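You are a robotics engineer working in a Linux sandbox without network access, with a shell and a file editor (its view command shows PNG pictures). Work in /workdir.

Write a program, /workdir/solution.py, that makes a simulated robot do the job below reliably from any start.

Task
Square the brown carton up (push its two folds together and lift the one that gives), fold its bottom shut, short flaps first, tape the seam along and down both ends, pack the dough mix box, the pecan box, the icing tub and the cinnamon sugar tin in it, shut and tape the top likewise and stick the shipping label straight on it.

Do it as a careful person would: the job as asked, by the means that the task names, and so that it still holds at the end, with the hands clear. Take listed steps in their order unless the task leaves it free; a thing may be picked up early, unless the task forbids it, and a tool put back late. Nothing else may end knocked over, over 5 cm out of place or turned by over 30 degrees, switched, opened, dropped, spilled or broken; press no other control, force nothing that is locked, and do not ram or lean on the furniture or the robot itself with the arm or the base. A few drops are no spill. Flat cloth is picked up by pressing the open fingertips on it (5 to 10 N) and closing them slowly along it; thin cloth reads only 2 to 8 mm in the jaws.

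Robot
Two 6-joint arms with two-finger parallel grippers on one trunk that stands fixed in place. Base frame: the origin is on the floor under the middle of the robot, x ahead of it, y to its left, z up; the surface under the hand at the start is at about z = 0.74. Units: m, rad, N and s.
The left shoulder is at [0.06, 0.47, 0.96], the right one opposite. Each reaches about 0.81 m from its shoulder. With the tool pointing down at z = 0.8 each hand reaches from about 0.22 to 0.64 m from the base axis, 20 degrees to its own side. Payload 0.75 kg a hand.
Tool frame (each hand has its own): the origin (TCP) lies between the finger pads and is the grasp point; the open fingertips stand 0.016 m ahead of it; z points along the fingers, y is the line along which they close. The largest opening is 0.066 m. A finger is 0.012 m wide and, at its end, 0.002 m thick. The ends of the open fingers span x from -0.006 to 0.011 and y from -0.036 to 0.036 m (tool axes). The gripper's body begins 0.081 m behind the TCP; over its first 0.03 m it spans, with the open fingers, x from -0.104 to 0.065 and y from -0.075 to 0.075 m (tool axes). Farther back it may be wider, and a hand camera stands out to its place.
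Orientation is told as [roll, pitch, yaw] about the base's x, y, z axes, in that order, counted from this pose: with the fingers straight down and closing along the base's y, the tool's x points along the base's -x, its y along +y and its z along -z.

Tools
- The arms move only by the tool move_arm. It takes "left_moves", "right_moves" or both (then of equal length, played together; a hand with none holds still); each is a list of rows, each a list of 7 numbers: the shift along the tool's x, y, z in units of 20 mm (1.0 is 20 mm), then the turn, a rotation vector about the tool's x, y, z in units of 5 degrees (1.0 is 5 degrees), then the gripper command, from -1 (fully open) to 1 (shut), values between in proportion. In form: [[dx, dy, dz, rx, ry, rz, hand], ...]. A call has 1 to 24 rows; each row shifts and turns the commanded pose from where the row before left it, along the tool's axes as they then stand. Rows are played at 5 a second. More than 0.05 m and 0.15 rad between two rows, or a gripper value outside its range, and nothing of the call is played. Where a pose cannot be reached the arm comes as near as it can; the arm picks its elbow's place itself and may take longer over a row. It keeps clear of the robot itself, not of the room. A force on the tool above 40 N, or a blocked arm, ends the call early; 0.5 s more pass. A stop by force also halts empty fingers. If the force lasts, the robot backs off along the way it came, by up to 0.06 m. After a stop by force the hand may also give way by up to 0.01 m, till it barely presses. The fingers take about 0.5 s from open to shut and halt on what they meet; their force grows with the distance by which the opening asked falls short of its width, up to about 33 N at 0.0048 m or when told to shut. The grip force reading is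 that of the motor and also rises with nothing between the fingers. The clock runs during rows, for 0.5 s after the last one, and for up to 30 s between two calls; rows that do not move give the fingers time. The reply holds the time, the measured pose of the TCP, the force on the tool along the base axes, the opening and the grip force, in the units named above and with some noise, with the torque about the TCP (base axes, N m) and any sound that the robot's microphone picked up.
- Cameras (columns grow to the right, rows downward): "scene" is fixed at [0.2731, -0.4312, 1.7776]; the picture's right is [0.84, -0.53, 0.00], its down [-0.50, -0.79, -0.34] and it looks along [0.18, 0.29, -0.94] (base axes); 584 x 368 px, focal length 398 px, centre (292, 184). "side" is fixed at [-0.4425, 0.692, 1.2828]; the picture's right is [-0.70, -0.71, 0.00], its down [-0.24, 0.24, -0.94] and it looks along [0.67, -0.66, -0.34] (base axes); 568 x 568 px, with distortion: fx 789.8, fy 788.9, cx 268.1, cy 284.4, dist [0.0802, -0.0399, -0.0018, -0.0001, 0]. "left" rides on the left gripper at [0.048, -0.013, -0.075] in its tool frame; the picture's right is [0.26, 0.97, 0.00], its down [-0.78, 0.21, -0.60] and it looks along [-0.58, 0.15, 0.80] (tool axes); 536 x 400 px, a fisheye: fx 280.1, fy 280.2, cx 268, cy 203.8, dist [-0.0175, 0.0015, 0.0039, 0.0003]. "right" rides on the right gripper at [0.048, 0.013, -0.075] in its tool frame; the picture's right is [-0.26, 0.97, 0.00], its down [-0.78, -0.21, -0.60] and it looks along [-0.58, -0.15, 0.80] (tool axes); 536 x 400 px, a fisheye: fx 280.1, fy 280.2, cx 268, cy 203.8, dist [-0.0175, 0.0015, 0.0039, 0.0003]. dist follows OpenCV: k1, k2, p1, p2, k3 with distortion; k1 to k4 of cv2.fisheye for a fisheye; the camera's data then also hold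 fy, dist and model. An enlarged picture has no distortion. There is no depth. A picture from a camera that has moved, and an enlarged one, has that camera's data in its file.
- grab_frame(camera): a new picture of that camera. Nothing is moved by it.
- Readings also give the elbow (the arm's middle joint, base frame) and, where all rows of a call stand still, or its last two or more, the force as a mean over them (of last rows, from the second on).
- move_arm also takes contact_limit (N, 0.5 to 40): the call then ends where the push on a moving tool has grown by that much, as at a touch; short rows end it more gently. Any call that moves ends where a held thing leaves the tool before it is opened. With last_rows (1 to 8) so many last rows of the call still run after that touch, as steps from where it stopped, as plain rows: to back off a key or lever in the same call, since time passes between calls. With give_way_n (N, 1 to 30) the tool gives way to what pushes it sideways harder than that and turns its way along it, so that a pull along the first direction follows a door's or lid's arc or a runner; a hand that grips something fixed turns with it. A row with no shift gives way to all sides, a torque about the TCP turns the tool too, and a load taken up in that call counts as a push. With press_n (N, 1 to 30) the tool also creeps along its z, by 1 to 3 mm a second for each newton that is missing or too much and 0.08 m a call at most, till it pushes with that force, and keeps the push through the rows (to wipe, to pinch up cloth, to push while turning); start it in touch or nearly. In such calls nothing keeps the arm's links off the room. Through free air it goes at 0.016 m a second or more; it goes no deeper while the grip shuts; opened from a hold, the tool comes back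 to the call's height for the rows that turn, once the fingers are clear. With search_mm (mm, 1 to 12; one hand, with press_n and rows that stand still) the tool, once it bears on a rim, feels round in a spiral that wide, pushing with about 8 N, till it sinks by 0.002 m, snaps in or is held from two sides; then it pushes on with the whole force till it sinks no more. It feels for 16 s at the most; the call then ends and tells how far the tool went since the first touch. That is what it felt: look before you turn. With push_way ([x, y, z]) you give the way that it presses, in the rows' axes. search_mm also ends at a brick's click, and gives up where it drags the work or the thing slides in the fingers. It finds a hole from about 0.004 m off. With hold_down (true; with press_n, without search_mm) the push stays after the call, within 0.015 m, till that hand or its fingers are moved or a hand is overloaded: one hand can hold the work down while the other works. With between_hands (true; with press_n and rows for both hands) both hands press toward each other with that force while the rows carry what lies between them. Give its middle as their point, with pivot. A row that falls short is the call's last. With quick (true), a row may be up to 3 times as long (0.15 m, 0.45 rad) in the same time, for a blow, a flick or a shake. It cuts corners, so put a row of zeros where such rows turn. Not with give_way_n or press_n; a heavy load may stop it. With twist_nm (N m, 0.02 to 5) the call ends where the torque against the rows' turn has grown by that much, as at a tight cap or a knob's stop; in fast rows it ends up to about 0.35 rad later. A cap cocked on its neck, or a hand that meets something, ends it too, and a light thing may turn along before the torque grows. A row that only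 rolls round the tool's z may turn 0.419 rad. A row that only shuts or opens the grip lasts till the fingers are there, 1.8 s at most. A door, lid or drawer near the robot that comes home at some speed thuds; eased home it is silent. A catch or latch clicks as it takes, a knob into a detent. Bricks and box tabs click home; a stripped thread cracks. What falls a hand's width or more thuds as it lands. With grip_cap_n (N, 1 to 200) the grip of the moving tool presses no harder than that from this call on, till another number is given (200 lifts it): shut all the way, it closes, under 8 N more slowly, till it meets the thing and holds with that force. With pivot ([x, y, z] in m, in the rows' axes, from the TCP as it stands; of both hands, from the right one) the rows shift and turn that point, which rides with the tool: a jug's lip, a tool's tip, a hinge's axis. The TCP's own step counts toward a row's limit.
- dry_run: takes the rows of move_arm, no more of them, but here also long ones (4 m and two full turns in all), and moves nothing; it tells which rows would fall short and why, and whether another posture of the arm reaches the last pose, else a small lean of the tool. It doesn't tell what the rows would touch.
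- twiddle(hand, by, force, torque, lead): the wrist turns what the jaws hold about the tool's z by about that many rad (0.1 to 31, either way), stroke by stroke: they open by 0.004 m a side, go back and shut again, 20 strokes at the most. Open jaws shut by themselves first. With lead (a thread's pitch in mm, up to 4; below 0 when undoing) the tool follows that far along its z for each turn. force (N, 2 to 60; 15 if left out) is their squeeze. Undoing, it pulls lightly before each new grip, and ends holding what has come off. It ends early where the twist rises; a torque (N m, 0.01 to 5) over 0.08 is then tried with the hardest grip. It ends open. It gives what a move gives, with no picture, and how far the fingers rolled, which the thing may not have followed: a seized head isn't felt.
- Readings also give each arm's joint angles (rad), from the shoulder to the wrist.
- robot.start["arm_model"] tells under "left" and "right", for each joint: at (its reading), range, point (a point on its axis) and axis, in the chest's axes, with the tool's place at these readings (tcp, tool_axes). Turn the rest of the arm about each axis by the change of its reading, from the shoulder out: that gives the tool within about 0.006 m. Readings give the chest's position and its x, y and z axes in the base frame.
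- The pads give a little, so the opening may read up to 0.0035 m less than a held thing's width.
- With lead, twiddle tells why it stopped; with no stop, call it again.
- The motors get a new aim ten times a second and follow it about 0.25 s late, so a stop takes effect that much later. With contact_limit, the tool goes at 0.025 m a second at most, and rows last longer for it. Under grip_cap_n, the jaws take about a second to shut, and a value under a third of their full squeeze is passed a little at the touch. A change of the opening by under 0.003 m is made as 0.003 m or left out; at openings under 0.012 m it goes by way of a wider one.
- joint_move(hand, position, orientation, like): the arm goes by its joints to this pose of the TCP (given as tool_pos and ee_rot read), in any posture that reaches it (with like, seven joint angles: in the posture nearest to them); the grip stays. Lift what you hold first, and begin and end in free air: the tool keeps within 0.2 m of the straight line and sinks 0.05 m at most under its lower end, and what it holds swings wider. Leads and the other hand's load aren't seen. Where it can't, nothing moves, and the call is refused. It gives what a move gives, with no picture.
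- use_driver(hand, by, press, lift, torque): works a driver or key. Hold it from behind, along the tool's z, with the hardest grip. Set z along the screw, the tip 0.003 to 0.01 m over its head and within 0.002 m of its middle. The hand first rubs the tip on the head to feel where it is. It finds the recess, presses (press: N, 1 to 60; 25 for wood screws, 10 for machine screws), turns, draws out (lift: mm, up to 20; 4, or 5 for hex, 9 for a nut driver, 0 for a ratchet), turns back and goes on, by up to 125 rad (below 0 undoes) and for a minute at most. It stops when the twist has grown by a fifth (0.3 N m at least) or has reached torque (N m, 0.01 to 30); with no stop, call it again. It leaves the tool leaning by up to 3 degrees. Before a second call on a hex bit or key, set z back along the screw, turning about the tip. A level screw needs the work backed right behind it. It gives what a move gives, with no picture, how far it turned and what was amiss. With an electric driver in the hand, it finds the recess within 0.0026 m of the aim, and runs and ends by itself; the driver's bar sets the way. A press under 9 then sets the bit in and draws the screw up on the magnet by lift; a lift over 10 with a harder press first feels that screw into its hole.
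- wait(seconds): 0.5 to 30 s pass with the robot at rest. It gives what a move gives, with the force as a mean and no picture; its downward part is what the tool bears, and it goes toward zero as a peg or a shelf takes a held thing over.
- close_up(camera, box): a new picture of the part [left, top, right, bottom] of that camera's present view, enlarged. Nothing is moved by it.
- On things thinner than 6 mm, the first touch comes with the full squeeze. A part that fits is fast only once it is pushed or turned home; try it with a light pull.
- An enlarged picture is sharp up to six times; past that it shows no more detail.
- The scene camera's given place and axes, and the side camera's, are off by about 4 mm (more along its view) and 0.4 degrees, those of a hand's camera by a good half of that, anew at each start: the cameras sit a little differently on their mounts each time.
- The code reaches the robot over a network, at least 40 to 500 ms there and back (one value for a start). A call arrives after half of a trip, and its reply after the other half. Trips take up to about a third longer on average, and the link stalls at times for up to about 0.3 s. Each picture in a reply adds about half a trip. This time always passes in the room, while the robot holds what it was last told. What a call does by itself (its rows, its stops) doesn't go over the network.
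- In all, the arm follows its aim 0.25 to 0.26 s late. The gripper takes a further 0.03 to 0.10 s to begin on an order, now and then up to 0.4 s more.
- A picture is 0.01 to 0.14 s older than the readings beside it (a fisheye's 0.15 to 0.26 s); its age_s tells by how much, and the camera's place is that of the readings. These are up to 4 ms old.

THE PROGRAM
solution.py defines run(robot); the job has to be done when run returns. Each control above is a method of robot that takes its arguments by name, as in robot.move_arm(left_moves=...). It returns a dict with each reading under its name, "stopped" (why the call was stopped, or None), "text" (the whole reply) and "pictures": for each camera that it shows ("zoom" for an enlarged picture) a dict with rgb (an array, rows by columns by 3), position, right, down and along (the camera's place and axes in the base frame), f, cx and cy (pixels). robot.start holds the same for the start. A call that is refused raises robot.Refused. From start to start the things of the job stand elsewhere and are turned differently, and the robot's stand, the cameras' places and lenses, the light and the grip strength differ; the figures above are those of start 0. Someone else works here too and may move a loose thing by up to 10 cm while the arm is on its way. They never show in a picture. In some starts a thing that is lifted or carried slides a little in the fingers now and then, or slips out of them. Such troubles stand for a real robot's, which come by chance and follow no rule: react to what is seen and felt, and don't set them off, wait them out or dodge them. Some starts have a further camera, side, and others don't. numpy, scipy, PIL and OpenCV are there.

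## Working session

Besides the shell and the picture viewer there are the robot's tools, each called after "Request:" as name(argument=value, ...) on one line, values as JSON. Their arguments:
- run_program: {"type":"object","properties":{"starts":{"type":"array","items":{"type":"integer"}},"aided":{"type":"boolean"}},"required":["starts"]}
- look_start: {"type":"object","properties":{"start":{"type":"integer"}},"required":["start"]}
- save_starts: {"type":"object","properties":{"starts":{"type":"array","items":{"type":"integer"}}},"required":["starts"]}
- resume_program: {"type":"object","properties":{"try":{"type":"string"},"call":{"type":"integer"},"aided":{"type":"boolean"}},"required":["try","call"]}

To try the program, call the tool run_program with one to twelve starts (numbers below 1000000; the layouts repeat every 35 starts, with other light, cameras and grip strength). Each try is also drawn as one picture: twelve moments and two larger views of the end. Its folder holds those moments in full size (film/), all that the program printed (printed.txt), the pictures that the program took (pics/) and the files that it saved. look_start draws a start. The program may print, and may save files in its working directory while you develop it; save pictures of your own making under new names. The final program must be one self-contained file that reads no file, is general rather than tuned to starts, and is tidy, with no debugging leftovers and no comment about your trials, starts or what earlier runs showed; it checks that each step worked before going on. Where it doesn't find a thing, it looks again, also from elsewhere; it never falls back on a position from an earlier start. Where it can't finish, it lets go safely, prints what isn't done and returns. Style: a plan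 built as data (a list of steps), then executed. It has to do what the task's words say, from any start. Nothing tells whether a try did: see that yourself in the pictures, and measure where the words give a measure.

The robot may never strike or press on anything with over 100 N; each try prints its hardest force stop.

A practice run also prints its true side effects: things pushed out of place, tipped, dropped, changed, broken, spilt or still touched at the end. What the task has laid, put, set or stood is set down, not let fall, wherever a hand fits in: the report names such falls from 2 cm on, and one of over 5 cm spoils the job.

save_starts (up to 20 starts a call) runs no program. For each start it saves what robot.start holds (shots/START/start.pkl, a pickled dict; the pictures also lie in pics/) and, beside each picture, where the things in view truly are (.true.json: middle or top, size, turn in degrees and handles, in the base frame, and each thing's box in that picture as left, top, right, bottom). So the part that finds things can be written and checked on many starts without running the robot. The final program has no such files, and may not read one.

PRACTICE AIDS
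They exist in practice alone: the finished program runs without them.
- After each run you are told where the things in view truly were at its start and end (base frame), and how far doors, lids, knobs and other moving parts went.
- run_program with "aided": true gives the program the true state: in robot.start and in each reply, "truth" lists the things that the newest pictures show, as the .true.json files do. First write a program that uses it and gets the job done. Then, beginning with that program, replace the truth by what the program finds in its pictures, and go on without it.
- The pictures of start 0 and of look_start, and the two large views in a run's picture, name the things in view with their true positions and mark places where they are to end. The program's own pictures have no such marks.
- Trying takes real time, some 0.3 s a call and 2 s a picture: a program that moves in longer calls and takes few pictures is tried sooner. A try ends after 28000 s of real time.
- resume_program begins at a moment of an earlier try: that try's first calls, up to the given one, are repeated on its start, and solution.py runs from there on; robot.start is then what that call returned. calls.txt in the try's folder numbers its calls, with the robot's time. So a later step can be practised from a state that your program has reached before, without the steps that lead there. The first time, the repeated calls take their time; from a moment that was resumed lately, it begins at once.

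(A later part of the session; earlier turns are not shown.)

```bash
cd /workdir; sed -n 1,350p src/f_steps.py
```

```text
# The angle opened, the left hand's lean, the part of the carton's shift that is done, the push and the right hand's press.
UNFOLDING = np.array([(14, 24, 0, 22, -1), (24, 34, 0.2, 17, -1), (36, 45, 0.6, 13, -1), (48, 55, 0.9, 10, -1),
                      (60, 55, 1, 8, 2), (75, 55, 1, 5, 6), (90, 55, 1, 5, 13), (104, 55, 1, 5, 20)])
ATTEMPTS = 4
ACROSS = 0, -0.025, 0.025, -0.048, 0.048, -0.09, 0.09
GAPING, FACING = 9, 46
GUN_WEIGHT, GUN_DROOP = 4, 4
PADS = vec(0.004, 0, 0.009)
GUN_GRIP, GUN_ROLLER, GUN_SLANT = vec(-0.040, -0.017, -0.002), vec(0.142, -0.051, 0), 60
GUN_BALLS = np.array([(11, 8, 0, 29), (62, 8, 0, 29), (36, 34, 0, 29), (36, -18, 0, 29), (100, -28, 0, 26),
                      (136, -43, 0, 24), (-90, -17, 0, 17), (-138, -17, 0, 17)]) / 1000


def unfolding(angle):
    return [np.interp(angle, UNFOLDING[:, 0], column) for column in UNFOLDING.T[1:]]


def shifted(shifts, angle):
    """How far the carton is shifted to the right at an angle: while it is flat, while it is low, and while it is high."""
    return shifts[0] + unfolding(angle)[1] * shifts[1] + np.interp(angle, (55, 95), (0, shifts[2]))


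def outer_tip(hand):
    """The fingertip of an open hand that is the farther from the other hand, in the tool's frame."""
    return TIP + vec(0, hand.side * 0.033, 0)


def tip(hand):
    return hand.p + hand.R @ outer_tip(hand)


def gun_grasp(slant):
    """The tool's axes in the tape gun's, for fingers that slant toward the roller."""
    return frame(vec(np.sin(slant * DEG), 0, -np.cos(slant * DEG)), x=vec(1, 0, 0))


class Job:
    """The steps of the job."""

    def __init__(self, robot):
        self.arms = Mover(robot)
        self.left, self.right = self.arms.hands
        self.eyes = Eyes(self.arms)
        self.room, self.park = self.arms.room, self.eyes.park
        self.attempt, self.sleeve, self.box = 0, None, None

    def carry_out(self, steps):
        """Do the steps of one stage; after a mishap, draw back and begin the stage anew. Returns the last mishap, if all fails."""
        for self.attempt in range(ATTEMPTS):
            try:
                if self.attempt:
                    self.withdraw()
                for action, *arguments in steps:
                    action(self, *arguments)
                return None
            except (Unfinished, self.arms.robot.Refused) as error:
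                mishap = error
                failed(error)
        return mishap

    def withdraw(self):
        """Stop pushing, let go of the carton, and draw the empty hands back and up."""
        arms = self.arms
        for hand in arms.hands:
            if hand.width < 0.012:
                hand.carry()
        arms.move(*(Pose(hand.p, hand.R, hand.goal.grip) for hand in arms.hands))
        for hand in arms.hands:
            if hand.weight or hand.p[2] > 1.08:
                continue
            inside = self.box and np.all(np.abs((hand.p - self.box.c) @ self.box.R) < (HALF_WIDE, HALF_LONG, 0.04))
            if hand.width < 0.012 or inside:
                arms.grip(hand, jaw(0.02))
            ends = [hand.goal.but(0.09 * unit(UP - back * hand.R[:, 2])) for back in (1, 3, 0)]
            arms.go(hand, max(ends, key=lambda end: min(0.1, hand.chain.nearest(end.p, end.R, hand.q)[1])), step=0.01)

    def move(self, *arguments, **options):
        stopped = self.arms.move(*arguments, **options)
        if stopped:
            raise Unfinished('a move was stopped: ' + stopped)

    def go(self, hand, way, **options):
        self.move(**{hand.name: way}, **options)

    def approach(self, plan, still):
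        """Take up the first poses of the planned ways; plan anew till a look from there finds the carton unmoved."""
        for _ in range(3):
            ways = plan()
            note('approach', *ways)
            self.arms.enter(*ways)
            if still():
                return ways
        raise Unfinished('the carton does not stay in its place')

    def lies_still(self):
        seen = self.eyes.lying(self.sleeve, ())
        if not seen.near(self.sleeve):
            self.sleeve = seen
        return self.sleeve is not seen

    def stands_still(self):
        seen = self.eyes.standing(self.box, ())
        if not seen.near(self.box):
            self.model(seen, self.box.angles)
            return False
        return True

    def survey(self):
        self.eyes.survey()
        foot, facing = self.eyes.places[FLAT.name]
        self.sleeve = Sleeve(foot + 0.085 * heading(facing + 90), facing, 2)
        self.place = max(0.39, self.sleeve.c[0] - 0.08), -0.175

    def pad(self, hand, point, lean, force=0, down=0, yaw=0):
        """The pose in which an open hand's outer fingertip is at a point beside the lying carton, and pushes toward it."""
        u = self.sleeve.u
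        R = turn(UP, yaw) @ frame(leaning(hand.side * u, lean), y=u)
        return holding(point, R, OPEN, -hand.side * force * u - down * UP, outer_tip(hand))

    def on_fold(self, across, angle, shift=0, lean=20, force=0, down=0):
        """The right hand's pose at the fold that rises: its tip in the crease, or under it if the carton gaped already."""
        under = 0.018 * (self.sleeve.angle > GAPING)
        along, up = folds(angle)[2] + under * vec(min(0.36, 1 / np.tan(angle * DEG)), -1)
        return self.pad(self.right, self.sleeve.at(along - shift, up + 0.004 + self.floor[self.right], across), lean, force, down)

    def backstop(self, across, shifts, first, yaw):
        """The left hand's way: down beside the left fold, and along with it while it leans away from the rising wall."""
        def pose(angle, out=0, up=0, force=0, moved=0):
            lean = max(first, unfolding(angle)[0] * (angle > GAPING))
            inward, rise = 0.066 * heading(lean)[:2] * (np.cos(yaw * DEG), 1)
            held_off = max(0, inward - (rise - 0.002) / np.tan(angle * DEG) + 0.004 / np.sin(angle * DEG)) * (angle > GAPING)
            point = self.sleeve.at(0.12 + held_off + out - moved, up + self.floor[self.left], across)
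            return self.pad(self.left, point, lean, force, 0, yaw)

        now = max(2, self.sleeve.angle)
        return ([pose(now, 0.012, 0.09), pose(now, 0.012, 0.01), pose(now, 0.008), pose(now, force=4),
                 pose(now, 0, -0.001, 4, shifts[0]), pose(now, 0, -0.001, unfolding(now)[2], shifts[0])]
                + [pose(g, 0, np.interp(g, (14, 24, 48, 60), (0, 0.0035, 0.0035, 0.006)), force, shifted(shifts, g))
                   for g, _, _, force, _ in UNFOLDING if g > now])

    def lifter(self, across, shifts, first):
        """The right hand's way: down beside the right fold, and up along its arc."""
        def pose(out=0, up=0, force=0, moved=0):
            return self.on_fold(across, now, out + moved, first if now <= GAPING else 20, force).but(up * UP)

        now = self.sleeve.angle if self.sleeve.angle > GAPING else (1, 1.7, 0.4)[self.attempt % 3]
        return ([pose(0.012, 0.08), pose(0.012, 0.004), pose(0.009), pose(force=4), pose(force=4, moved=shifts[0]),
                 pose(force=unfolding(now)[2], moved=shifts[0])]
                + [self.on_fold(across, g, shifted(shifts, g), first if g < 20 else 20, force, down)
                   for g, _, _, force, down in UNFOLDING if g > now])

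    def plan_unfolding(self):
        """The best ways for both hands, with the carton shifted clear of the feeder as it opens."""
        arms, sleeve, found, rules = self.arms, self.sleeve, [], dict(ignore=('carton', 'table'), gap=0.01)
        beside = np.concatenate([block.corners() for block in self.room[FEEDER.name]]) - sleeve.c
        needed = max([0, sleeve.c[1] + 0.08] + [0.13 + p[2] - p @ sleeve.u for p in beside if abs(p @ sleeve.v) < 0.15])
        for cost, across, early, middle, more in sorted(choices(ACROSS, (0, 0.015, 0.03), (0, 0.03, 0.06, 0.09), (0, 0.04))):
            shared = across, (early, middle, max(0, needed - early - middle) + more)
            cost += 4 * (early + middle) + 0.5 * (abs(across) > 0.05)
            if found and max(entry[0] for entry in found) > 3.9 - cost:
                continue
            rights = arms.ways(self.right, self.lifter, [(c, *shared, lean) for c, lean in choices((20, 12, 5))], **rules)
            options = [(c, *shared, *own) for c, *own in choices((24, 16, 34, 8, 45, 55), (0, 15, 30, 45))]
            lefts = rights and arms.ways(self.left, self.backstop, options, **rules)
            if lefts:
                found.append((lefts[0].merit + rights[0].merit - cost, lefts[0], rights[0]))
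        if not found:
            raise Unfinished('there is no room for the hands at the folds')
        return max(found, key=lambda entry: entry[0])[1:]

    def unfold(self):
        """Push the two outer folds together, and lift the one that gives till the carton is past square."""
        arms, left, right = self.arms, self.left, self.right
        self.sleeve, self.floor = self.eyes.lying(self.sleeve, self.arms.hands), {left: 0, right: 0}
        ways = self.approach(self.plan_unfolding, self.lies_still)
        flat = self.sleeve.angle <= GAPING
        self.move(*(way.poses[1] for way in ways), step=0.015)
        arms.settle(left, right)
        for hand in arms.hands[:1 + flat]:
            if arms.feel(hand, -UP, 0.024) is None or tip(hand)[2] > TABLE + 0.008:
                raise Unfinished('the table is not felt beside the carton')
            self.floor[hand] = tip(hand)[2] - TABLE
        paths = self.backstop(*ways[0].option), self.lifter(*ways[1].option)
        self.move(*(path[2] for path in paths), step=0.005)
        arms.settle(right, within=0.001)
        self.move(*(path[3:6] for path in paths), step=0.003)
        span = np.linalg.norm(tip(left) - tip(right))
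        for k in range(6, len(paths[0])):
            self.move(*(path[k] for path in paths), step=0.004 if k < 9 else 0.006, spin=1.5)
            if k in (7, 10): see('k%d %.4f' % (k, np.linalg.norm(tip(left) - tip(right)) - span), None)
            if flat and k == 7 and np.linalg.norm(tip(left) - tip(right)) > span - 0.004:
                self.move(*([path[6], path[5], path[4]] for path in paths), step=0.005)
                raise Unfinished('the fold does not give')
        self.across = ways[0].option[0]
        off = (tip(right) - self.on_fold(self.across, UNFOLDING[-1, 0]).p - right.R @ outer_tip(right)) @ self.sleeve.u
        self.sleeve = Sleeve(self.sleeve.at(off), self.sleeve.facing, self.sleeve.angle)
        self.room['carton'] = Sleeve(self.sleeve.c, self.sleeve.facing, 104).walls()

    def overbend(self):
        """Bend the opened carton further and hold it there, so that it springs back to square."""
        left, right, u = self.left, self.right, self.sleeve.u

        def pose(angle, down=0, force=0):
            return self.on_fold(self.across, angle, force=force, down=down)

        self.go(right, pose(UNFOLDING[-1, 0], 28, 2), step=0.004)
        self.go(left, left.goal.but(0.04 * u + 0.1 * UP, push=NO_PUSH), step=0.012)
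        self.park(left)
        self.go(right, [pose(angle, down, 2) for angle, down in ((112, 20), (120, 14), (128, 10), (135, 10))], step=0.005)
        self.arms.wait(10 + 5 * min(self.attempt, 2))
        see('held', None)
        self.go(right, [pose(angle, 4) for angle in (125, 112, 100)] + [pose(90)], step=0.008)
        self.go(right, [pose(90).but(0.025 * UP - 0.01 * u), pose(90).but(0.07 * UP - 0.02 * u)], step=0.008)
        self.sleeve = self.eyes.lying(self.sleeve, self.arms.hands)
        if not 84 < self.sleeve.angle < 100:
            raise Unfinished('the carton is not square')

    def model(self, box, angles=()):
        """Put the standing carton into the room, with what is known of its flaps."""
        self.box = box
        box.angles.update(angles)
        self.room['carton'], self.room['flaps'] = box.walls(), box.flaps()
        return box

    def stand_up(self, facing):
        """Take the lying carton by its uppermost near flap, and stand it on its far end with a given heading."""
        arms, hand = self.arms, self.right
        goal = Carton((*self.place, TABLE + WALL + self.sleeve.beyond), facing)
        self.room['flaps'] = []

        def path(skew, side, aside, first, last):
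            def pose(point, pitch, swung, grip):
                R = turn(UP, swung) @ turn(u, pitch) @ frame(turn(UP, skew) @ v, y=-side * UP)
                return holding(point, R, grip)

            sleeve = self.sleeve
            u, v, (along, up) = sleeve.u, sleeve.v, folds(sleeve.angle)[2:].mean(0)
            edge, end = sleeve.at(along + aside, up + 0.004, -0.098), goal.at(aside, 0.087)
            poses = [pose(edge - 0.06 * v + 0.09 * UP, first, 0, OPEN), pose(edge - 0.055 * v + 0.02 * UP, first, 0, OPEN),
                     pose(edge, first, 0, OPEN), pose(edge + 0.004 * v + 0.02 * UP, first, 0, SHUT)]
            for part, back, height, tilt, pitch, swung in (
                    (0.15, 0, 0.235, 0.3, 42, 0), (0.3, 0, 0.26, 0.6, 60, 0), (0.45, 0, 0.265, 0.8, 80, 0.1),
                    (0.8, 0.05, 0.235, 1, last + 6, 0.7), (1, 0.03, 0.21, 1, last + 3, 1), (1, 0.005, 0.19, 1, last, 1)):
                point = vec(*(edge + (end - edge) * part)[:2], TABLE + height + tilt * sleeve.beyond) - back * goal.v
                poses.append(pose(point, pitch, swung * (facing - sleeve.facing), SHUT))
            clear = poses[-1].but(0.02 * UP, grip=jaw(0.04))
            return poses + [clear, clear.but(0.03 * UP - 0.07 * goal.v)]

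        options = choices((15, 25, 5, -10, 35), (1, -1), (-0.01, -0.04, 0.03), (25, 35), (91, 87, 83, 79))
        way, = self.approach(lambda: [arms.choose(hand, path, options, ignore=('carton',))], self.lies_still)
        arms.settle(hand, within=0.003)
        self.go(hand, way.poses[1:3], step=0.015)
        self.go(hand, way.poses[3], step=0.005)
        arms.grip(hand, SHUT)
        see('pinch', None)
        self.go(hand, way.poses[4:-2], step=0.012, spin=4)
        see('carried')
        arms.feel(hand, -UP, 0.05)
        arms.grip(hand, jaw(0.04))
        self.go(hand, way.poses[-2:], step=0.015)
        self.model(goal)

    def clamp(self, track, squeeze, options):
        """Take the carton between two fingertips on its end walls, and lead it through a track of places and axes."""
        arms = self.arms

        def tip(end):
            def path(lean, away, roll):
                toward = turn(UP, away) @ vec(0, end, 0)
                R = frame(leaning(toward, lean), x=-UP) @ turn(UP, -end * roll)

                def pose(middle, axes, out, push=0):
                    u = end * axes[:, 1]
                    return holding(middle + (HALF_LONG + out) * u, axes @ R, SHUT, -push * u)

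                return ([pose(*track[0], 0.05).but(0.04 * UP), pose(*track[0], 0.025), pose(*track[0], 0)]
                        + [pose(*stop, 0, squeeze) for stop in track]
                        + [pose(*track[-1], 0.02), pose(*track[-1], 0.05).but(0.04 * UP)])
            return path

        ways = [arms.choose(hand, tip(hand.side), options, ignore=('carton', 'flaps')) for hand in arms.hands]
        note('clamp', *ways)
        arms.enter(*ways)
        self.move(*(way.poses[1] for way in ways))
        arms.settle(*arms.hands)
        self.move(*(way.poses[2:4] for way in ways), step=0.008)
        see('touch')
        for k in range(3, len(track) + 3, 2):
            self.move(*(way.poses[k:min(k + 2, len(track) + 3)] for way in ways), step=0.006, spin=3)
            see('k%d' % k)
        self.move(*(way.poses[-2:] for way in ways), step=0.008)
        see('free')

    def swivel(self, place, facing, squeeze=5, leans=(40, 32, 50)):
        """Slide and turn the shut carton on the table."""
        self.park(self.left, self.right)
        box = self.model(self.eyes.standing(self.box))
        goal = Carton((*place[:2], box.c[2]), facing, box.angles.values())
        self.clamp([(box.c + (goal.c - box.c) * t - 0.025 * UP, turn(UP, box.facing + (facing - box.facing) * t))
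                    for t in np.linspace(0, 1, 5)], squeeze, choices(leans, (0, -20, 20, -40), (0, 180)))
        self.model(goal)

    def tip_over(self):
        """Lay the carton on its far wall, with its open top toward the robot."""
        self.park(self.left, self.right)
        box = self.model(self.eyes.standing(self.box))
        lever = vec(-HALF_WIDE - 0.048, 0, WALL + FLAP - 0.03)

        def stop(angle):
            R = turn(vec(0, 1, 0), angle)
            ahead = max(0, ((R - turn(vec(0, 1, 0), 50)) @ lever)[0])
            middle = box.at(0, -0.048 + ahead, TABLE - box.c[2] + (R @ lever)[2] + 0.003 * (angle > 0))
            return middle, box.R @ turn(vec(0, 1, 0), min(angle, 48))

        self.clamp([stop(angle) for angle in np.linspace(0, 90, 10)], 12, choices((97,), (0, -10, 10), (-30, -20, -10)))

    def fold_short(self):
        """Fold both short flaps in, and wedge the right hand's fingers between their edges to keep them down."""
        arms, left, right, angles = self.arms, self.left, self.right, np.linspace(0, 97, 9)

        def two_tips(lean):
            box = self.box
            R = frame(leaning(box.u, lean), x=box.u)
            ready = holding(box.on(LEFT, min(0, box.angles[LEFT]), 0.066, 0.03), R, OPEN)
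            poses = [holding(box.on(LEFT, a, 0.066), R, OPEN) for a in angles]
            return [ready.but(0.03 * UP + 0.01 * box.u), ready] + poses + [poses[-1].but(0.09 * box.u + 0.05 * UP)]

        def one_pad(lean, tilt):
            box = self.box
            R = frame(turn(box.u, -tilt) @ leaning(-box.u, lean), x=-box.v)
            pad = TIP + vec(0, 0.033 * np.sign(-box.u @ R[:, 1]), 0)
            ready = holding(box.on(RIGHT, min(0, box.angles[RIGHT]), 0.07, 0.02), R, OPEN, offset=pad)
            poses = [holding(box.on(RIGHT, a, 0.07), R, OPEN, offset=pad) for a in angles]
            wedge = holding(box.at(0, -0.005, -0.024), R, OPEN)
            return [ready.but(0.045 * UP), ready] + poses + [wedge.but(0.012 * UP), wedge, wedge.but(-0.14 * R[:, 2])]

        def plan():
            rules = dict(ignore=('flaps',), touch=('carton',))
            return (arms.choose(right, one_pad, choices((8, 14), (12, 18, 6, 24)), **rules),
                    arms.choose(left, two_tips, choices((58, 52, 65, 72)), **rules))

        self.model(self.eyes.standing(self.box, arms.hands))
        wedger, pusher = self.approach(plan, self.stands_still)
        self.move(pusher.poses[1], wedger.poses[1], step=0.015)
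        arms.settle(left, right, within=0.003)
        self.move(pusher.poses[2:11], wedger.poses[2:11], step=0.01)
        see('shorts')
        self.go(right, wedger.poses[11:13], step=0.005)
```

```bash
cd /workdir; sed -n 351,700p src/f_steps.py
```

```text
        self.go(left, pusher.poses[11], step=0.015)
        see('wedged')
        self.model(self.box, {LEFT: 95, RIGHT: 95})

    def fold_long(self):
        """Fold both long flaps over the short ones, and keep them shut with the left hand's two fingertips."""
        arms, left, right = self.arms, self.left, self.right
        box = self.model(self.eyes.standing(self.box, [left]), {LEFT: 95, RIGHT: 95})
        u, v = box.u, box.v

        def pinch(lean, side):
            def pose(angle, back, grip):
                hinge, along, _ = box.flap(FAR, angle)
                z = -along * np.cos(lean * DEG) - u * np.sin(lean * DEG)
                return holding(hinge + 0.038 * along + 0.072 * u - back * z, frame(z, x=-side * u), grip)

            now = box.angles[FAR]
            return ([pose(now, 0.09, jaw(0.05)), pose(now, 0, jaw(0.05))]
                    + [pose(a, 0, SHUT) for a in (*np.linspace(now, 64, 5)[1:], 52, 40)] + [pose(40, 0.09, jaw(0.03))])

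        def finger(lean, away):
            def pose(angle, along=0.07, off=0.003):
                return holding(box.on(NEAR, angle, 0.062, off) + along * u, R, SHUT)

            toward, now = heading(box.facing + away), min(0, box.angles[NEAR])
            R = frame(leaning(toward, lean), x=toward)
            return ([pose(now, off=0.03).but(0.05 * UP), pose(now, off=0.03)] + [pose(a) for a in (now, 15, 30, 45, 60, 75, 88)]
                    + [pose(88, -0.04), pose(90, -0.04, 0.08)])

        def straddle(lean, along):
            R = frame(leaning(u, lean), x=u)
            return [holding(box.at(along, across, up), R, OPEN)
                    for across, up in ((0.035, 0.095), (0.032, 0.055), (0.012, 0.038), (0, 0.02), (0, 0.002))]

        rules = dict(ignore=('flaps',), touch=('carton',), gap=0.01)
        bender = arms.choose(left, pinch, choices((52, 58, 46, 64, 70), (1, -1)), **rules)
        closer = arms.choose(right, finger, choices((35, 28, 45), (210, 230, 190)), **rules)
        holder = arms.choose(left, straddle, choices((50, 56, 44), (0.045, 0.06)), **rules)
        note('S3', bender, closer, holder)
        arms.enter(bender)
        arms.settle(left, within=0.003)
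        self.go(left, bender.poses[1], step=0.015)
        arms.grip(left, SHUT)
        see('pinch')
        self.go(left, bender.poses[2:6], spin=4)
        see('bent')
        arms.grip(right, SHUT)
        self.go(right, right.goal.but(-0.14 * right.goal.R[:, 2]), step=0.012)
        self.model(box, {FAR: 60})
        arms.enter(closer)
        self.go(right, closer.poses[1], step=0.015)
        self.move([bender.poses[k].but(push=-force * v) for k, force in zip((5, 5, 5, 5, 6, 7, 7), (0, 3, 4, 3, 1.5, 0, 0))],
                  closer.poses[2:9], step=0.01, spin=4)
        see('near')
        self.go(right, closer.poses[9], step=0.015)
        self.go(right, closer.poses[9].but(-0.006 * UP, push=-12 * UP), step=0.005)
        arms.grip(left, jaw(0.03))
        self.go(left, bender.poses[8], step=0.015)
        self.model(box, {NEAR: 90, FAR: 35})
        see('released')
        arms.enter(holder)
        self.go(left, holder.poses[1:], step=0.01)
        self.go(left, holder.poses[-1].but(-0.008 * UP, push=-14 * UP), step=0.005)
        self.go(right, [closer.poses[9], closer.poses[10]], step=0.015)
        self.model(box, dict.fromkeys(SIDES, 90))
        see('held')
        self.model(self.eyes.standing(box, [right]))

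    def splay(self):
        """Bend both long flaps outward, each hand against the other."""
        arms = self.arms
        self.park(self.left, self.right)
        box = self.model(self.eyes.standing(self.box))
        u, v = box.u, box.v

        def path(side, along, R, grip):
            def pose(angle, off=-0.004, force=0):
                return holding(box.on(side, angle, 0.06, off) + along * u, R, grip, force * box.flap(side, angle)[2])

            return ([pose(0, -0.035).but(0.06 * UP), pose(0, -0.035), pose(0)]
                    + [pose(a, force=-0.15 * a) for a in (-12, -24, -36, -48)] + [pose(-15), pose(-10).but(0.07 * UP)])

        def one_tip(lean, away, side):
            toward = turn(UP, away) @ u
            return path(FAR, 0.06, frame(leaning(toward, lean), x=side * toward), SHUT)

        def two_tips(side, skew):
            return path(NEAR, 0.04, frame(-UP, x=turn(UP, skew) @ v * side), OPEN)

        rules = dict(touch=('carton', 'flaps'), gap=0.01)
        ways = arms.pair(arms.ways(self.left, one_tip, choices((45, 52, 60), (0, 15, 30), (1, -1)), **rules),
                         arms.ways(self.right, two_tips, choices((1, -1), (0, -15, 15)), **rules))
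        note('splay', *ways)
        arms.enter(*ways)
        self.move(*(way.poses[1:3] for way in ways), step=0.01)
        see('in')
        self.move(*(way.poses[3:7] for way in ways), step=0.006)
        see('wide')
        self.move(*(way.poses[7:] for way in ways), step=0.01)
        see('splayed')

    def reach_for(self, hand, thing, plan):
        """Hover over a thing and look again, till it is still where the way down was planned for. Returns that way."""
        arms = self.arms
        way = plan(*self.eyes.places[thing.name])
        for _ in range(4):
            arms.enter(way)
            old = self.eyes.places[thing.name][0]
            way = plan(*self.eyes.again(thing, hand))
            if np.linalg.norm(old - self.eyes.places[thing.name][0]) > 0.008: log('   MOVED', thing.name, self.eyes.places[thing.name][0] - old)
            if np.abs(way.q[0] - hand.q).max() < 0.25 and np.linalg.norm(way.poses[0].p - hand.p) < 0.025:
                self.go(hand, way.poses[0], step=0.01)
                arms.settle(hand, within=0.003)
                return way
        raise Unfinished('the %s does not stay in its place' % thing.name)

    def check_grip(self, hand, thing, width):
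        if not -0.008 < hand.width - width < 0.005:
            raise Unfinished('the %s is not in the %s hand' % (thing.name, hand.name))

    def pick(self, hand, good, leans):
        """Take one of the goods from where it stands. Returns the tool's axes in the good's frame."""
        arms, height = self.arms, good.size[2] - 0.02

        def grasp(lean):
            return frame(leaning(vec(1, 0, 0), lean), x=vec(1, 0, 0))

        def plan(foot, facing):
            def path(lean, yaw):
                down = holding(foot + height * UP, turn(UP, facing + yaw) @ grasp(lean), OPEN)
                return [down.but(-0.08 * down.R[:, 2]), down.but(-0.03 * down.R[:, 2]), down, down.but(0.09 * UP, grip=SHUT)]

            yaws = range(0, 360, 30 if good.round else 180)
            return arms.choose(hand, path, [(0.06 * k, lean, yaw) for k, lean in enumerate(leans) for yaw in yaws],
                               touch=(good.name,), ignore=('carton',) if self.box is None else (), gap=0.01)

        way = self.reach_for(hand, good, plan)
        self.go(hand, way.poses[1], step=0.012)
        arms.settle(hand)
        self.go(hand, way.poses[2], step=0.008)
        arms.play({hand: [hand.goal.but(grip=SHUT)] * 7}, grip_cap_n=20)
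        self.check_grip(hand, good, good.size[1])
        del self.room[good.name]
        R = grasp(way.option[0])
        sole = TIP - height * UP @ R
        spots = [vec(x, 0, z) for x in np.linspace(-0.5, 0.5, 3) * (good.size[0] - good.size[1]) for z in (0.026, good.size[2] - 0.024)]
        hand.carry(np.array([(*(sole + spot @ R), good.size[1] / 2) for spot in spots]), good.weight, sole)
        self.go(hand, way.poses[3], step=0.012)
        self.check_grip(hand, good, good.size[1])
        return R

    def put(self, way, good):
        """Go down a way with one of the goods till it stands, let go, and go back up."""
        arms, hand = self.arms, way.hand
        arms.enter(way)
        arms.settle(hand, within=0.003)
        self.go(hand, way.poses[1:], step=0.01)
        self.check_grip(hand, good, good.size[1])
        if arms.feel(hand, -UP, 0.04) is None:
            raise Unfinished('the %s finds nothing to stand on' % good.name)
        hand.carry()
        arms.grip(hand, jaw(good.size[1] + 0.012), grip_cap_n=200)
        self.go(hand, [pose.but(grip=hand.goal.grip) for pose in way.poses[-2::-1]], step=0.015)
        arms.grip(hand, OPEN)

    def relay(self, good):
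        """Set one of the goods on the deck, out of the carton's way and within the right hand's reach."""
        left = self.left
        if self.eyes.places[good.name][0][2] == DECK:
            return
        grasp = self.pick(left, good, (15, -15, 25, -25, 35, -35, 45, -45))

        def path(yaw):
            down = holding(good.waiting + 0.012 * UP, turn(UP, yaw) @ grasp, SHUT, offset=left.point)
            return [down.but(0.09 * UP), down.but(0.04 * UP), down]

        way = self.arms.choose(left, path, [(0, yaw) for yaw in range(0, 360, 30)], touch=('stand',), width=good.size[1])
        self.put(way, good)
        self.eyes.note(good, good.waiting, way.option[0])

    def pack(self, good):
        """Set one of the goods into its quarter of the carton, tilted so that the hand keeps to the middle."""
        box = self.model(self.eyes.standing(self.box))
        grasp = self.pick(self.right, good, (-12,))
        along, across = good.berth

        def path(tilt):
            def pose(part, height):
                R = turn(box.u, -np.sign(across) * tilt * part) @ turn(UP, box.facing + 90 * np.sign(along)) @ grasp
                return holding(box.at(along * (0.6 + 0.4 * part), across * part, height - WALL), R, SHUT, offset=self.right.point)

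            return [pose(0.3, WALL + FLAP + 0.03), pose(0.5, 0.14), pose(1, 0.09), pose(1, 0.026)]

        way = self.arms.choose(self.right, path, choices((12, 15, 9)), touch=('carton',), gap=0.005, width=good.size[1])
        note('pack', way)
        self.put(way, good)

    def fetch_gun(self):
        """Take the tape gun by its handle, and let it swing in the fingers till it hangs against its stop."""
        arms, hand = self.arms, self.right

        def plan(foot, facing):
            def path(skew, roll, slant):
                R = turn(UP, facing + skew) @ turn(vec(1, 0, 0), roll) @ gun_grasp(slant)
                grasp = holding(foot + turn(UP, facing) @ GUN_GRIP + 0.029 * UP, R, jaw(0.05), offset=PADS)
                return [grasp.but(0.09 * UP, grip=OPEN), grasp.but(0.05 * UP), grasp, grasp.but(0.04 * UP, grip=SHUT),
                        grasp.but(0.16 * UP, grip=SHUT)]

            return arms.choose(hand, path, choices((0, -7, 7, -14, 14), (0, -6, 6), (15, 5)), touch=('table', GUN.name), gap=0.01)

        way = self.gun_way = self.reach_for(hand, GUN, plan)
        note('gun', way)
        self.go(hand, way.poses[1:3], step=0.01)
        arms.settle(hand)
        arms.play({hand: [hand.goal.but(grip=SHUT)] * 6})
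        self.check_grip(hand, GUN, 0.023)
        self.go(hand, way.poses[3:], step=0.012)
        del self.room[GUN.name]
        self.carry_gun()
        self.go(hand, hand.goal.but(0.14 * UP, R=hand.goal.R @ turn(vec(0, 1, 0), 35)))
        arms.play({hand: [hand.goal] * 10}, grip_cap_n=14)
        arms.grip(hand, SHUT, grip_cap_n=200)
        self.check_grip(hand, GUN, 0.023)
        see('gun', P=hand.p)

    def carry_gun(self):
        grasp = gun_grasp(GUN_SLANT)
        self.right.carry(np.column_stack([(GUN_BALLS[:, :3] - GUN_GRIP) @ grasp + PADS, GUN_BALLS[:, 3]]), GUN_WEIGHT,
                         (GUN_ROLLER - GUN_GRIP) @ grasp + PADS)

    def tape(self):
        """Hold the long flaps shut, and run the gun up one end, along the seam and down the other end."""
        arms, left, right = self.arms, self.left, self.right
        box = self.box
        u, v, end, shift = box.u, box.v, HALF_LONG + 0.014, np.zeros(3)

        def fingertip(lean, away):
            toward = heading(box.facing + away)
            R = frame(leaning(toward, lean), x=toward)
            return [holding(box.at(0.06, 0.064, up), R, SHUT) for up in (0.04, -0.002)]

        def roller(along, up, tilt, push=NO_PUSH):
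            R = turn(u, -GUN_DROOP) @ frame(-v, x=turn(v, tilt) @ -UP) @ gun_grasp(GUN_SLANT)
            return holding(box.at(along, 0, up) + shift, R, SHUT, push, right.point)

        def on_top(along):
            return along, 0.014, np.interp(along, (-end, -0.04, 0.08), (first, middle, -30))

        def stroke(*tilts):
            nonlocal first, middle, last
            first, middle, last = tilts
            return ([roller(-end - 0.005, 0.028, first), roller(-end - 0.025, 0.01, first), roller(-end - 0.025, -0.048, first),
                     roller(-end + 0.02, -0.048, first)] + [roller(*on_top(a)) for a in np.linspace(-0.11, end + 0.015, 7)]
                    + [roller(end, 0, last), roller(end - 0.02, -0.06, last), roller(end + 0.03, -0.06, last + 15),
                       roller(end + 0.06, 0.05, last + 25)])

        def press(station, push, follow=0.8):
            """Press the roller on at a station, and let the track follow the surface. Tells whether tape was drawn."""
            arms.heard = ''
            self.go(right, roller(*station, push), step=0.006, spin=3)
            shift[:] -= follow * unit(push) * (unit(push) @ right.lag()) if follow else 0
            drawn = arms.heard.count('rip')
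            tell('%.3f %.3f' % station[:2])
            return drawn

        def lay(stations, push, patience):
            """Roll along stations; where no tape is drawn for a while, go back and try beside the track."""
            laid = 0
            for aside in (-0.012, 0.024, -0.036, 0.048, None):
                for k in range(laid, len(stations)):
                    if press(stations[k], push):
                        laid = k
                        if stations[k] == stations[-1]:
                            return
                    elif k - laid >= patience:
                        break
                else:
                    return
                if aside is None:
                    raise Unfinished('the tape does not stick')
                self.go(right, right.goal.but(-0.008 * unit(push), push=NO_PUSH), step=0.006)
                shift[:] += aside * v
                self.go(right, roller(*stations[laid]).but(-0.008 * unit(push)), step=0.01)

        first = middle = last = 0
        rules = dict(ignore=('flaps', 'carton'))
        bracer = arms.choose(left, fingertip, choices((48, 42, 55), (45, 55, 35, 65)), gap=0.005, **rules)
        runner = arms.choose(right, stroke, choices((-4, -12), (-15, -22), (-70, -62)), width=0.022, **rules)
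        note('tape', bracer, runner)
        stroke(*runner.option)
        arms.enter(runner)
        self.go(right, runner.poses[0])
        arms.settle(right)
        tell('hover', 'scene')
        self.go(right, runner.poses[1:3], step=0.015)
        self.go(left, left.goal.but(push=-50 * UP - 2 * u))
        shift += u * (arms.feel(right, u, 0.08, 0.004) - 0.025)
        lay([(-end, up, first) for up in (-0.048, -0.048, -0.048)], 9.5 * u, 2)
        lay([(-end, up, first) for up in (-0.048, -0.036, -0.024, -0.012, 0)], 9.5 * u, 3)
        press((-end + 0.004, 0.018, first), 4 * u, 0)
        press((-end + 0.016, 0.019, first), NO_PUSH, 0)
        lay([on_top(along) for along in (-0.12, *np.arange(-0.12, -0.03, 0.014))], -22 * UP, 4)
        self.go(left, left.goal.but(0.05 * UP, push=NO_PUSH), step=0.015)
        arms.grip(left, SHUT)
        self.go(left, bracer.poses, step=0.015)
        lay([on_top(along) for along in np.arange(-0.036, 0.07, 0.014)], -22 * UP, 3)
        self.go(left, left.goal.but(push=-50 * UP + 2 * u))
        for along in np.arange(0.07, 0.17, 0.006):
            press(on_top(along), -22 * UP, 0)
            if right.lag()[2] > 0.005:
                break
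            shift[2] -= 0.5 * right.lag()[2]
        for up, tilt, push in ((0.008, -40, -10 * UP - 2 * u), (0.004, -50, -4 * UP - 4 * u), (0.002, -60, -7 * u)):
            press((along, up, tilt), push, 0)
        lay([(along, up, last) for up in (0.002, 0.002, 0.002, -0.008, -0.018, -0.028, -0.038)], -9.5 * u, 3)
        press((along, -0.048, last), -9.5 * u)
        tell('down', 'side', 0.2)
        for tilt in (-60, -50, -42, -35):
            press((along, -0.048, tilt), -5 * u, 0)
        tell('cut', 'side', 0.15)
        for out, up in ((0.03, -0.05), (0.06, -0.03), (0.07, 0.02), (0.07, 0.06), (0.07, 0.09)):
            press((along + out, up, -45), NO_PUSH, 0)
        self.go(left, bracer.poses[0].but(0.05 * UP), step=0.015)
        tell('off', 'side', 0.24)

    def return_gun(self):
        arms, hand, way = self.arms, self.right, self.gun_way
        self.park(self.left)
        arms.travel(hand, way.q[4])
        self.go(hand, way.poses[3], step=0.01)
        self.go(hand, way.poses[2].but(0.003 * UP, grip=SHUT), step=0.005)
        hand.carry()
        arms.grip(hand, jaw(0.05))
        self.go(hand, way.poses[1::-1], step=0.01)
        self.eyes.again(GUN, hand)
```

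```bash
cd /workdir; cat src/e3_eyes.py src/dev.py
```

```text
BOARD, DECK = TABLE + 0.005, 0.833
LENS, GAZE = vec(0.048, 0, -0.075), vec(-0.27, 0, 0.96)
SURVEY_SPOTS = (0.43, -0.3), (0.43, 0.12), (0.75, -0.1)


class Thing:
    """A rigid thing: its size, where it may be, the blocks that fill it, and the colours and blocks that it is known by."""

    def __init__(self, name, size, colours, grounds, blocks=None, shown=None, signs=(), headings=(-30, 0, 30)):
        self.name, self.size, self.colours, self.grounds = name, vec(*size), colours, grounds
        self.signs, self.headings = signs, headings
        self.round = size[0] == size[1]
        self.blocks = blocks or [Block(size[2] / 2 * UP, size, drum=self.round)]
        self.shown = shown or self.blocks


class Good(Thing):
    """A thing to be packed, with its weight, its waiting place on the robot's deck and its berth in the carton."""

    def __init__(self, name, size, colour, weight, waiting, berth, shown=None):
        grounds = (BOARD, ((0.2, 0.6), (-0.1, 0.48))), (DECK, ((-0.12, 0.17), (-0.2, 0.2)))
        super().__init__(name, size, (colour,), grounds, shown=shown, headings=(0,) if size[0] == size[1] else (-60, 0, 60))
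        self.weight, self.waiting, self.berth = weight, vec(*waiting, DECK), berth


GOODS = (Good('dough mix box', (0.11, 0.052, 0.068), 'yellow', 2, (0.09, -0.06), (-0.045, -0.037)),
         Good('pecan box', (0.09, 0.046, 0.052), 'green', 1, (-0.04, 0.06), (0.05, 0.04)),
         Good('icing tub', (0.054, 0.054, 0.058), 'blue', 1, (0.09, 0.06), (0.058, -0.037),
              [Block(0.054 * UP, (0.055, 0.055, 0.008), drum=True)]),
         Good('cinnamon sugar tin', (0.046, 0.046, 0.07), 'red', 1, (-0.04, -0.06), (-0.055, 0.04)))
FLAT = Thing('carton', (0.281, 0.41, 0.012), ('card',), [(TABLE, ((0.25, 0.65), (-0.5, 0.05)))],
             [Block(0.006 * UP, (0.281, 0.402, 0.011)), Block(0.006 * UP, (WALL, 0.411, 0.011))])
FEEDER = Thing('label feeder', (0.118, 0.12, 0.075), ('black',), [(TABLE, ((0.42, 0.75), (-0.12, 0.35)))],
               [Block(0.0375 * UP, (0.118, 0.12, 0.075)), Block((-0.026, 0, 0.075), (0.114, 0.076, 0))], signs=(1, -1))
GUN_BLOCKS = [Block((0.0365, 0.008, 0.029), (0.11, 0.11, 0.05), drum=True), Block((-0.087, -0.017, 0.029), (0.132, 0.02, 0.034)),
              Block((0.125, -0.04, 0.029), (0.07, 0.05, 0.058))]
GUN = Thing('tape gun', (0.31, 0.13, 0.058), ('orange', 'red'), [(TABLE, ((0.3, 0.7), (-0.85, -0.3)))], GUN_BLOCKS, GUN_BLOCKS[:2])


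def around(point, radius):
    return [(value - radius, value + radius) for value in point[:2]]


def locate(thing, views, level, region):
    """The foot and the heading of a thing on a level within x and y limits, or None where the pictures don't show it."""
    rough = spot(views, thing.colours, level + 0.8 * thing.size[2], 0.58 * thing.size[:2].min(), 0.032 * (-1 in thing.signs), region)
    reach = np.linalg.norm(thing.size)
    crops = [Crop(view, evidence(view, thing.colours), rough, 0.8 * reach) for view in views]
    steps = 0.08 * reach, 0.08 * reach, 10 * (not thing.round)
    x, seen, gainsaid, _ = fit(crops, laid(thing.shown, level), [(*rough[:2], a) for a in thing.headings], steps, thing.signs)
    if seen < 0.6 or gainsaid > 0.25: log('  ', thing.name, x, '%.2f %.2f' % (seen, gainsaid))
    return (vec(*x[:2], level), x[2]) if seen > 0.4 and gainsaid < 0.35 else None


class Eyes:
    """Finds the things of the job, and keeps the arms' picture of the room up to date."""

    def __init__(self, arms):
        self.arms, self.room, self.cameras = arms, arms.room, Cameras(arms)
        self.places, self.edge = {}, None

    def park(self, *hands):
        for hand in hands:
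            self.arms.travel(hand, PARK)

    def survey(self):
        """Look at the table from several postures, learn how far hands and cameras are from their readings, and take stock."""
        arms, cameras = self.arms, self.cameras
        self.room['unknown'] = [Block((0.45, 0, 0.79), (0.7, 1.6, 0.12)), Block((0.8, 0, 0.95), (0.36, 1.6, 0.6))]
        self.park(*arms.hands)
        shots = [cameras.shoot('scene', vec(x, y, TABLE), 0.2) for x, y in SURVEY_SPOTS]
        for hand in arms.hands:
            for q in SURVEY:
                arms.travel(hand, q)
                shots.append(cameras.shoot(hand.name))
            self.park(hand)
        shots.append(cameras.shoot('right'))
        self.shots = shots
        if not cameras.calibrate(shots):
            raise Unfinished('the pictures do not agree with each other')
        views = [cameras.develop(shot) for shot in shots]
        grid, pale = votes(views, ('pale', 'card'), TABLE, ((0.15, 0.45), (-0.6, 0.4)))
        self.edge = grid[0, 3 + np.argmax(pale.mean(0)[6:] - pale.mean(0)[:-6]), 0]
        self.furnish()
        for thing in (FLAT, GUN, FEEDER, *GOODS):
            self.find(thing, arms.right if thing in (FLAT, GUN) else arms.left, *thing.grounds, views=views)
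        del self.room['unknown']

    def furnish(self):
        """Put the table into the room, and keep the arms from its far part, where the leaflet stands."""
        self.room['table'] = [Block((self.edge + 0.5, 0, TABLE - 0.1), (1.02, 3, 0.2))]
        self.room['leaflet'] = [Block((self.edge + 0.62, 0, 0.85), (0.4, 1.6, 0.9), turn(vec(0, 1, 0), 20))]

    def peek(self, hand, point, distance, sides):
        """A picture of a point by a hand's camera, from the first of some sides that the arm can look from."""
        def path(side, lean, more):
            R = frame(leaning(heading(side), lean), x=heading(side))
            return [holding(point, R, OPEN, offset=LENS + (distance + more) * GAZE)]

        self.arms.enter(self.arms.choose(hand, path, choices(sides, (35, 50, 20, 65), (0, 0.05, -0.05)), gap=0.04))
        return self.cameras.look(hand.name)

    def find(self, thing, hand, *grounds, views=None):
        """Locate a thing on the first of some grounds that shows it; where none does, a hand looks from elsewhere."""
        for side in (None, 180, 180 - 50 * hand.side, 180 + 50 * hand.side):
            for level, region in grounds:
                middle, radius = vec(*np.mean(region, axis=1), level), np.ptp(region, axis=1).max() / 2 + thing.size.max() / 2
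                try:
                    near = self.cameras.look(hand.name) if side is None and not views else side and self.peek(
                        hand, middle, 0.32, (side, side + 25, side - 25, 90 * hand.side))
                except Unfinished:
                    continue
                found = locate(thing, [near, self.cameras.look('scene', middle, radius)] if near else views, level, region)
                if found:
                    return self.note(thing, *found)
        raise Unfinished('the %s is not to be seen' % thing.name)

    def note(self, thing, foot, facing):
        self.places[thing.name] = foot, facing
        self.room[thing.name] = [block.moved(foot, facing) for block in thing.blocks]
        return foot, facing

    def again(self, thing, hand):
        """Locate a thing where it was last seen, or else anywhere that it may have got to."""
        foot = self.places[thing.name][0]
        return self.find(thing, hand, (foot[2], around(foot, 0.12)), *thing.grounds)

    def watch(self, point, radius, free):
        """Pictures of a point from above and by both hands; those that are free look from their own sides."""
        self.park(*free)
        views = [self.cameras.look('scene', point, radius)]
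        for hand in self.arms.hands:
            if hand in free:
                views.append(self.peek(hand, point, 0.46, hand.side * vec(130, 115, 145)))
            elif np.linalg.norm(hand.p + hand.R @ LENS - point) > 0.24 and not hand.weight:
                views.append(self.cameras.look(hand.name))
        crops = [Crop(view, evidence(view, ('card', 'orange')), point, 1.1 * radius) for view in views]
        for crop in crops:
            crop.values[(crop.ground[..., 1] > 0.2) & (crop.values > 0)] = 0
        return crops, views

    def lying(self, prior, free):
        """The lying carton, seen anew."""
        crops, views = self.watch(prior.at(-0.04, 0.05), 0.33, free)

        def sleeve(x, y, facing, angle):
            return Sleeve((x, y), facing, np.clip(angle, 1, 140), prior.beyond)

        guesses = [(*prior.at(along)[:2], prior.facing, angle) for along in (0, -0.06, 0.06) for angle in (90, 45, 5)]
        x, seen, gainsaid, missed = fit(crops, lambda *x: [wall.corners() for wall in sleeve(*x).walls()], guesses, (0.02, 0.02, 8, 10))
        keep('lying', views, x, seen, gainsaid, missed)
        if seen < 0.4 or gainsaid > 0.12 or missed > 0.3:
            raise Unfinished('the lying carton is not to be seen')
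        self.room['carton'] = sleeve(*x).walls()
        return sleeve(*x)

    def standing(self, prior, free):
        """The standing carton, seen anew."""
        crops, views = self.watch(prior.c - 0.03 * UP, 0.28, free)

        def carton(x, y, facing, *angles):
            return Carton((x, y, prior.c[2]), facing, np.clip(angles, -90, 95))

        def shape(shear, *numbers):
            box = carton(*numbers)
            skew = np.eye(3) + np.tan(shear * DEG) * np.outer(box.v, box.u)
            return [(block.corners() - box.c) @ skew + box.c for block in box.walls() + box.flaps()]

        angles = list(prior.angles.values())
        guesses = [(0, *prior.c[:2], prior.facing + turned, *angles) for turned in (0, -20, 20)] + [(0, *prior.c[:2], prior.facing, 30, 30, 30, 30)]
        x, seen, gainsaid, missed = fit(crops, shape, guesses, (4, 0.02, 0.02, 8, 16, 16, 16, 16))
        keep('standing', views, x, seen, gainsaid, missed)
        if seen < 0.4 or gainsaid > 0.12 or missed > 0.3:
            raise Unfinished('the standing carton is not to be seen')
        return carton(*x[1:])


np.set_printoptions(precision=4, suppress=True, linewidth=200)
LOG=open('log.txt','a'); J=None; CAM='side'
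def log(*a): print(*a,file=LOG,flush=True)
def truth(r,name):
    for t in r.get('truth',[]):
        if t['name']==name: return t
def brief(T):
    o=[]
    for t in T:
        n=t['name']
        if n=='brown carton': o.append('BOX%.0f,%.0f,%.0f/y%.0f/t%s'%(*np.array(t['centre'])*1000,t['yaw'],t['tilt']))
        elif 'now' in t and (abs(t['now'])>2.5 and 'back wall' not in n and 'right wall' not in n): o.append(''.join(w[0] if w!='back' else 'K' for w in n.split()[2:]).replace('f','F',1).replace('bF','b').replace('tF','t').replace('bf','b').replace('tf','t')+'%.0f'%t['now'])
        elif n in [g.name for g in GOODS] and J.box and t['centre'][0]>0.2: o.append('%s%.0f,%.0f,%.0f/%s'%(n[:3],*((np.array(t['centre'])-J.box.c)@J.box.R*1000),t['tilt']))
        elif "gun" in n and J.box and (t['tilt'] or len(J.right.load)): o.append('GUN%.0f,%.0f,%.0f/t%s'%(*((np.array(t['centre'])-J.box.c)@J.box.R*1000),t['tilt']))
    return ' '.join(sorted(o))
def short(o): return '('+','.join(short(x) if isinstance(x,tuple) else '%g'%round(float(x),3) for x in o)+')'
def note(tag,*ways):
    log(tag,' | '.join('%s %s m%.2f'%(w.hand.name[0],short(w.option),w.merit) for w in ways))
def see(tag,cam='side',P=None,half=0.24):
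    A=J.arms; T=[]
    if cam:
        if cam=='side' and not has_side(): cam='scene'
        V=VIEWS.get(cam) or VIEWS.setdefault(cam,look(cam)); P=vec(0.4,-0.17,0.92) if P is None else P
        h=half*V.f[0]/np.linalg.norm(P-V.p); c=V.project(P); H,W=V.rgb.shape[:2]; h=min(h,H/2-1); c=np.clip(c,h,vec(W,H)-h)
        T=A.robot.close_up(camera=cam,box=[float(x) for x in (*(c-h),*(c+h))]).get('truth',[])
    else: T=A.reply.get('truth',[])
    s=f"{tag} #{CALLS[0]} "
    for h in A.hands:
        t=str(np.round((h.p-h.goal.p)*1000).astype(int))
        if h.side>0 and np.linalg.norm(h.p-PREV[0])<0.001: continue
        if h.side>0: PREV[0]=h.p
        if np.abs(h.q-PARK).max()>0.1: s+=f"|{h.name[0]} e{np.round((h.p-h.goal.p)*1000).astype(int)} F{np.round(h.force).astype(int)} w{h.width*1000:.1f} "
    b=brief(T).split(); new=[x for x in b if x not in LAST]; LAST[:]=b or LAST
    log(s,A.heard.replace('heard: ','*'),' '.join(new)); A.heard=''
FEEL=[]; PREV=[0]; VIEWS={}; CALLS=[0]; LAST=[]
TRUE={}
class Counted:
    def __init__(s,r): s.r=r; s.start=r.start; s.Refused=r.Refused
    def __getattr__(s,n):
        def f(**k):
            CALLS[0]+=1; r=getattr(s.r,n)(**k)
            TRUE.update({t['name']:dict(t,call=CALLS[0]) for t in r.get('truth',[])}); return r
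        return f
import pickle,io,zlib,base64,traceback
def freeze(o):
    class P(pickle.Pickler):
        def persistent_id(s,x):
            if isinstance(x,Counted): return 'ROBOT'
            if isinstance(x,type) and globals().get(x.__name__) is x and x is not Rotation: return x.__name__
    f=io.BytesIO(); P(f).dump(o); return zlib.compress(f.getvalue(),3)
def thaw(b,robot=None):
    class U(pickle.Unpickler):
        def persistent_load(s,n): return robot if n=='ROBOT' else globals()[n]
    return U(io.BytesIO(zlib.decompress(b))).load()
def keep(tag,views,x,*rest):
    log('  ',tag,np.round(x,3),np.round(rest,2),'| true',brief([t for t in TRUE.values() if t['call']>CALLS[0]-25]))
    bare=[copy.copy(v) for v in views]
    for v in bare: v.masks=None
    open('view_%04d_%s.pk'%(CALLS[0],tag),'wb').write(freeze(dict(views=bare,x=x,true={n:t for n,t in TRUE.items() if t['call']>CALLS[0]-25},box=J.box,sleeve=J.sleeve)))
def checkpoint(k):
    E=J.eyes; shots=vars(E).pop('shots',None)
    if shots: dump('cal',errors=E.cameras.errors,shots=shots); showcal(E)
    E.cameras.scene.rgb=E.cameras.scene.rgb*0; r=J.arms.reply; J.arms.reply=None
    open('state_%02d.pk'%k,'wb').write(freeze((CALLS[0],J))); J.arms.reply=r
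def begin(robot,state=None):
    global J
    if state: CALLS[0],J=thaw(base64.b64decode(state),Counted(robot)); J.arms.reply=robot.start
    else: J=Job(Counted(robot))
    return J
ATT=[4]
def failed(e):
    tb=traceback.extract_tb(e.__traceback__)[1:]
    log('UNF #%d'%CALLS[0],str(e)[:90],'@',' '.join('%s:%d'%(f.name,f.lineno) for f in tb)); see('failed')
def steps(first,last):
    for k in range(first,min(last+1,len(PLAN))):
        name,*actions=PLAN[k]; log('==',k,name,'#%d'%CALLS[0])
        if J.carry_out(actions): log('GAVE UP',name); return
        checkpoint(k+1)
def resync(robot,calls):
    J.arms.take(robot.start); CALLS[0]=calls
    for h in J.arms.hands: h.halted()
def why(A,hand,make,options,touch=(),ignore=(),width=0.0,gap=0.02):
    out=[]
    for o in options:
        P=make(*o[1:]); w=np.maximum(width,[0.033*(1-p.grip) for p in P])
        for fl in (0,1):
            q,room=hand.chain.inverse(np.array([p.p for p in P]),np.array([p.R for p in P]),fl)
            g=A.gaps(hand,q,w,touch,ignore); j=np.abs(np.diff(q,axis=0)).max(initial=0)
            names=[n for n in A.room if n not in ignore and A.gaps(hand,q,w,touch,[m for m in A.room if m!=n]).min()<0.003]
            sc=min((room.min()-0.07)/0.2,(np.abs(q[:,4]).min()-0.2)/0.2,g.min()/gap,(1-j)*3)
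            out.append((sc,'%s fl%d room %.2f@%d q5 %.0f@%d jump %.2f gap %.0f@%d %s q%s'%(o[1:],fl,room.min(),room.argmin(),np.abs(q[:,4]).min()/DEG,np.abs(q[:,4]).argmin(),j,g.min()*1000,g.argmin(),names,np.round(q[room.argmin()]/DEG).astype(int))))
    for s in sorted(out,reverse=True)[:4]: log('   ',s[1])
_choose=Mover.choose
def choose(A,hand,make,options,**k):
    try: return _choose(A,hand,make,options,**k)
    except Unfinished: why(A,hand,make,options,**k); raise
Mover.choose=choose
def look(c): return View(J.arms.robot.grab_frame(camera=c)['pictures'][c])
def has_side():
    if 'side' not in VIEWS:
        try: VIEWS['side']=look('side')
        except J.arms.robot.Refused: VIEWS['side']=None
    return VIEWS['side'] is not None
def gun_rel(tag):
    h=J.right; see(tag,P=h.p,half=0.2); r=J.arms.robot.grab_frame(camera='right'); g=truth(r,'red tape gun')
    if g: log('   gun',g['yaw'],g['tilt'],'in tool',np.round((np.array(g['centre'])-h.p)@h.R*1000),'slant',round(np.arccos(-h.R[2,2])/DEG),'w',h.width)
def tell(tag,cam=None,half=0.13):
    A=J.arms; h=J.right; B=J.box; P=h.p+h.R@h.point
    T=A.reply.get('truth',[])
    if cam:
        V=VIEWS.get(cam) or VIEWS.setdefault(cam,look(cam)); c=V.project(P+0.03*UP); k=half*V.f[0]/np.linalg.norm(P-V.p); H,W=V.rgb.shape[:2]; c=np.clip(c,k,vec(W,H)-k)
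        T=A.robot.close_up(camera=cam,box=[float(x) for x in (*(c-k),*(c+k))]).get('truth',[])
    b=brief(T).split(); new=[x for x in b if x not in LAST]; LAST[:]=b or LAST
    log('%s #%d vuz%s lag%s w%.1f'%(tag,CALLS[0],np.round((P-B.c)@B.R*1000).astype(int),np.round(h.lag()@B.R*1000).astype(int),h.width*1000),A.heard.replace('heard: ','*'),' '.join(new)); A.heard=''

import pickle
def dump(name,**k):
    def plain(o):
        if isinstance(o,View): return dict(vars(o),VIEW=1)
        if isinstance(o,(list,tuple)): return [plain(x) for x in o]
        if isinstance(o,dict): return {a:plain(b) for a,b in o.items()}
        return o
    pickle.dump(plain(k),open(name+'.pkl','wb'))
def showcal(E):
    log(' cal',*['%s %s'%(n[0],np.round(e[:6]/DEG,1)) for n,e in E.cameras.errors.items() if n!='scene'],'edge %.3f'%E.edge)
def unplain(o):
    if isinstance(o,dict) and 'VIEW' in o: V=View.__new__(View); vars(V).update(o); return V
    if isinstance(o,list): return [unplain(x) for x in o]
    if isinstance(o,dict): return {a:unplain(b) for a,b in o.items()}
    return o
FINE=[]
_play=Arms.play
def fine_play(A,paths,**o):
    if not any(a<=CALLS[0]<b for a,b,_ in FINE): return _play(A,paths,**o)
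    n=FINE[0][2]
    for k in range(0,len(next(iter(paths.values()))),n):
        r=_play(A,{h:P[k:k+n] for h,P in paths.items()},**o); PREV[0]=0; see(' ',None)
        if r: log(r[:90]); return r
Arms.play=fine_play
```

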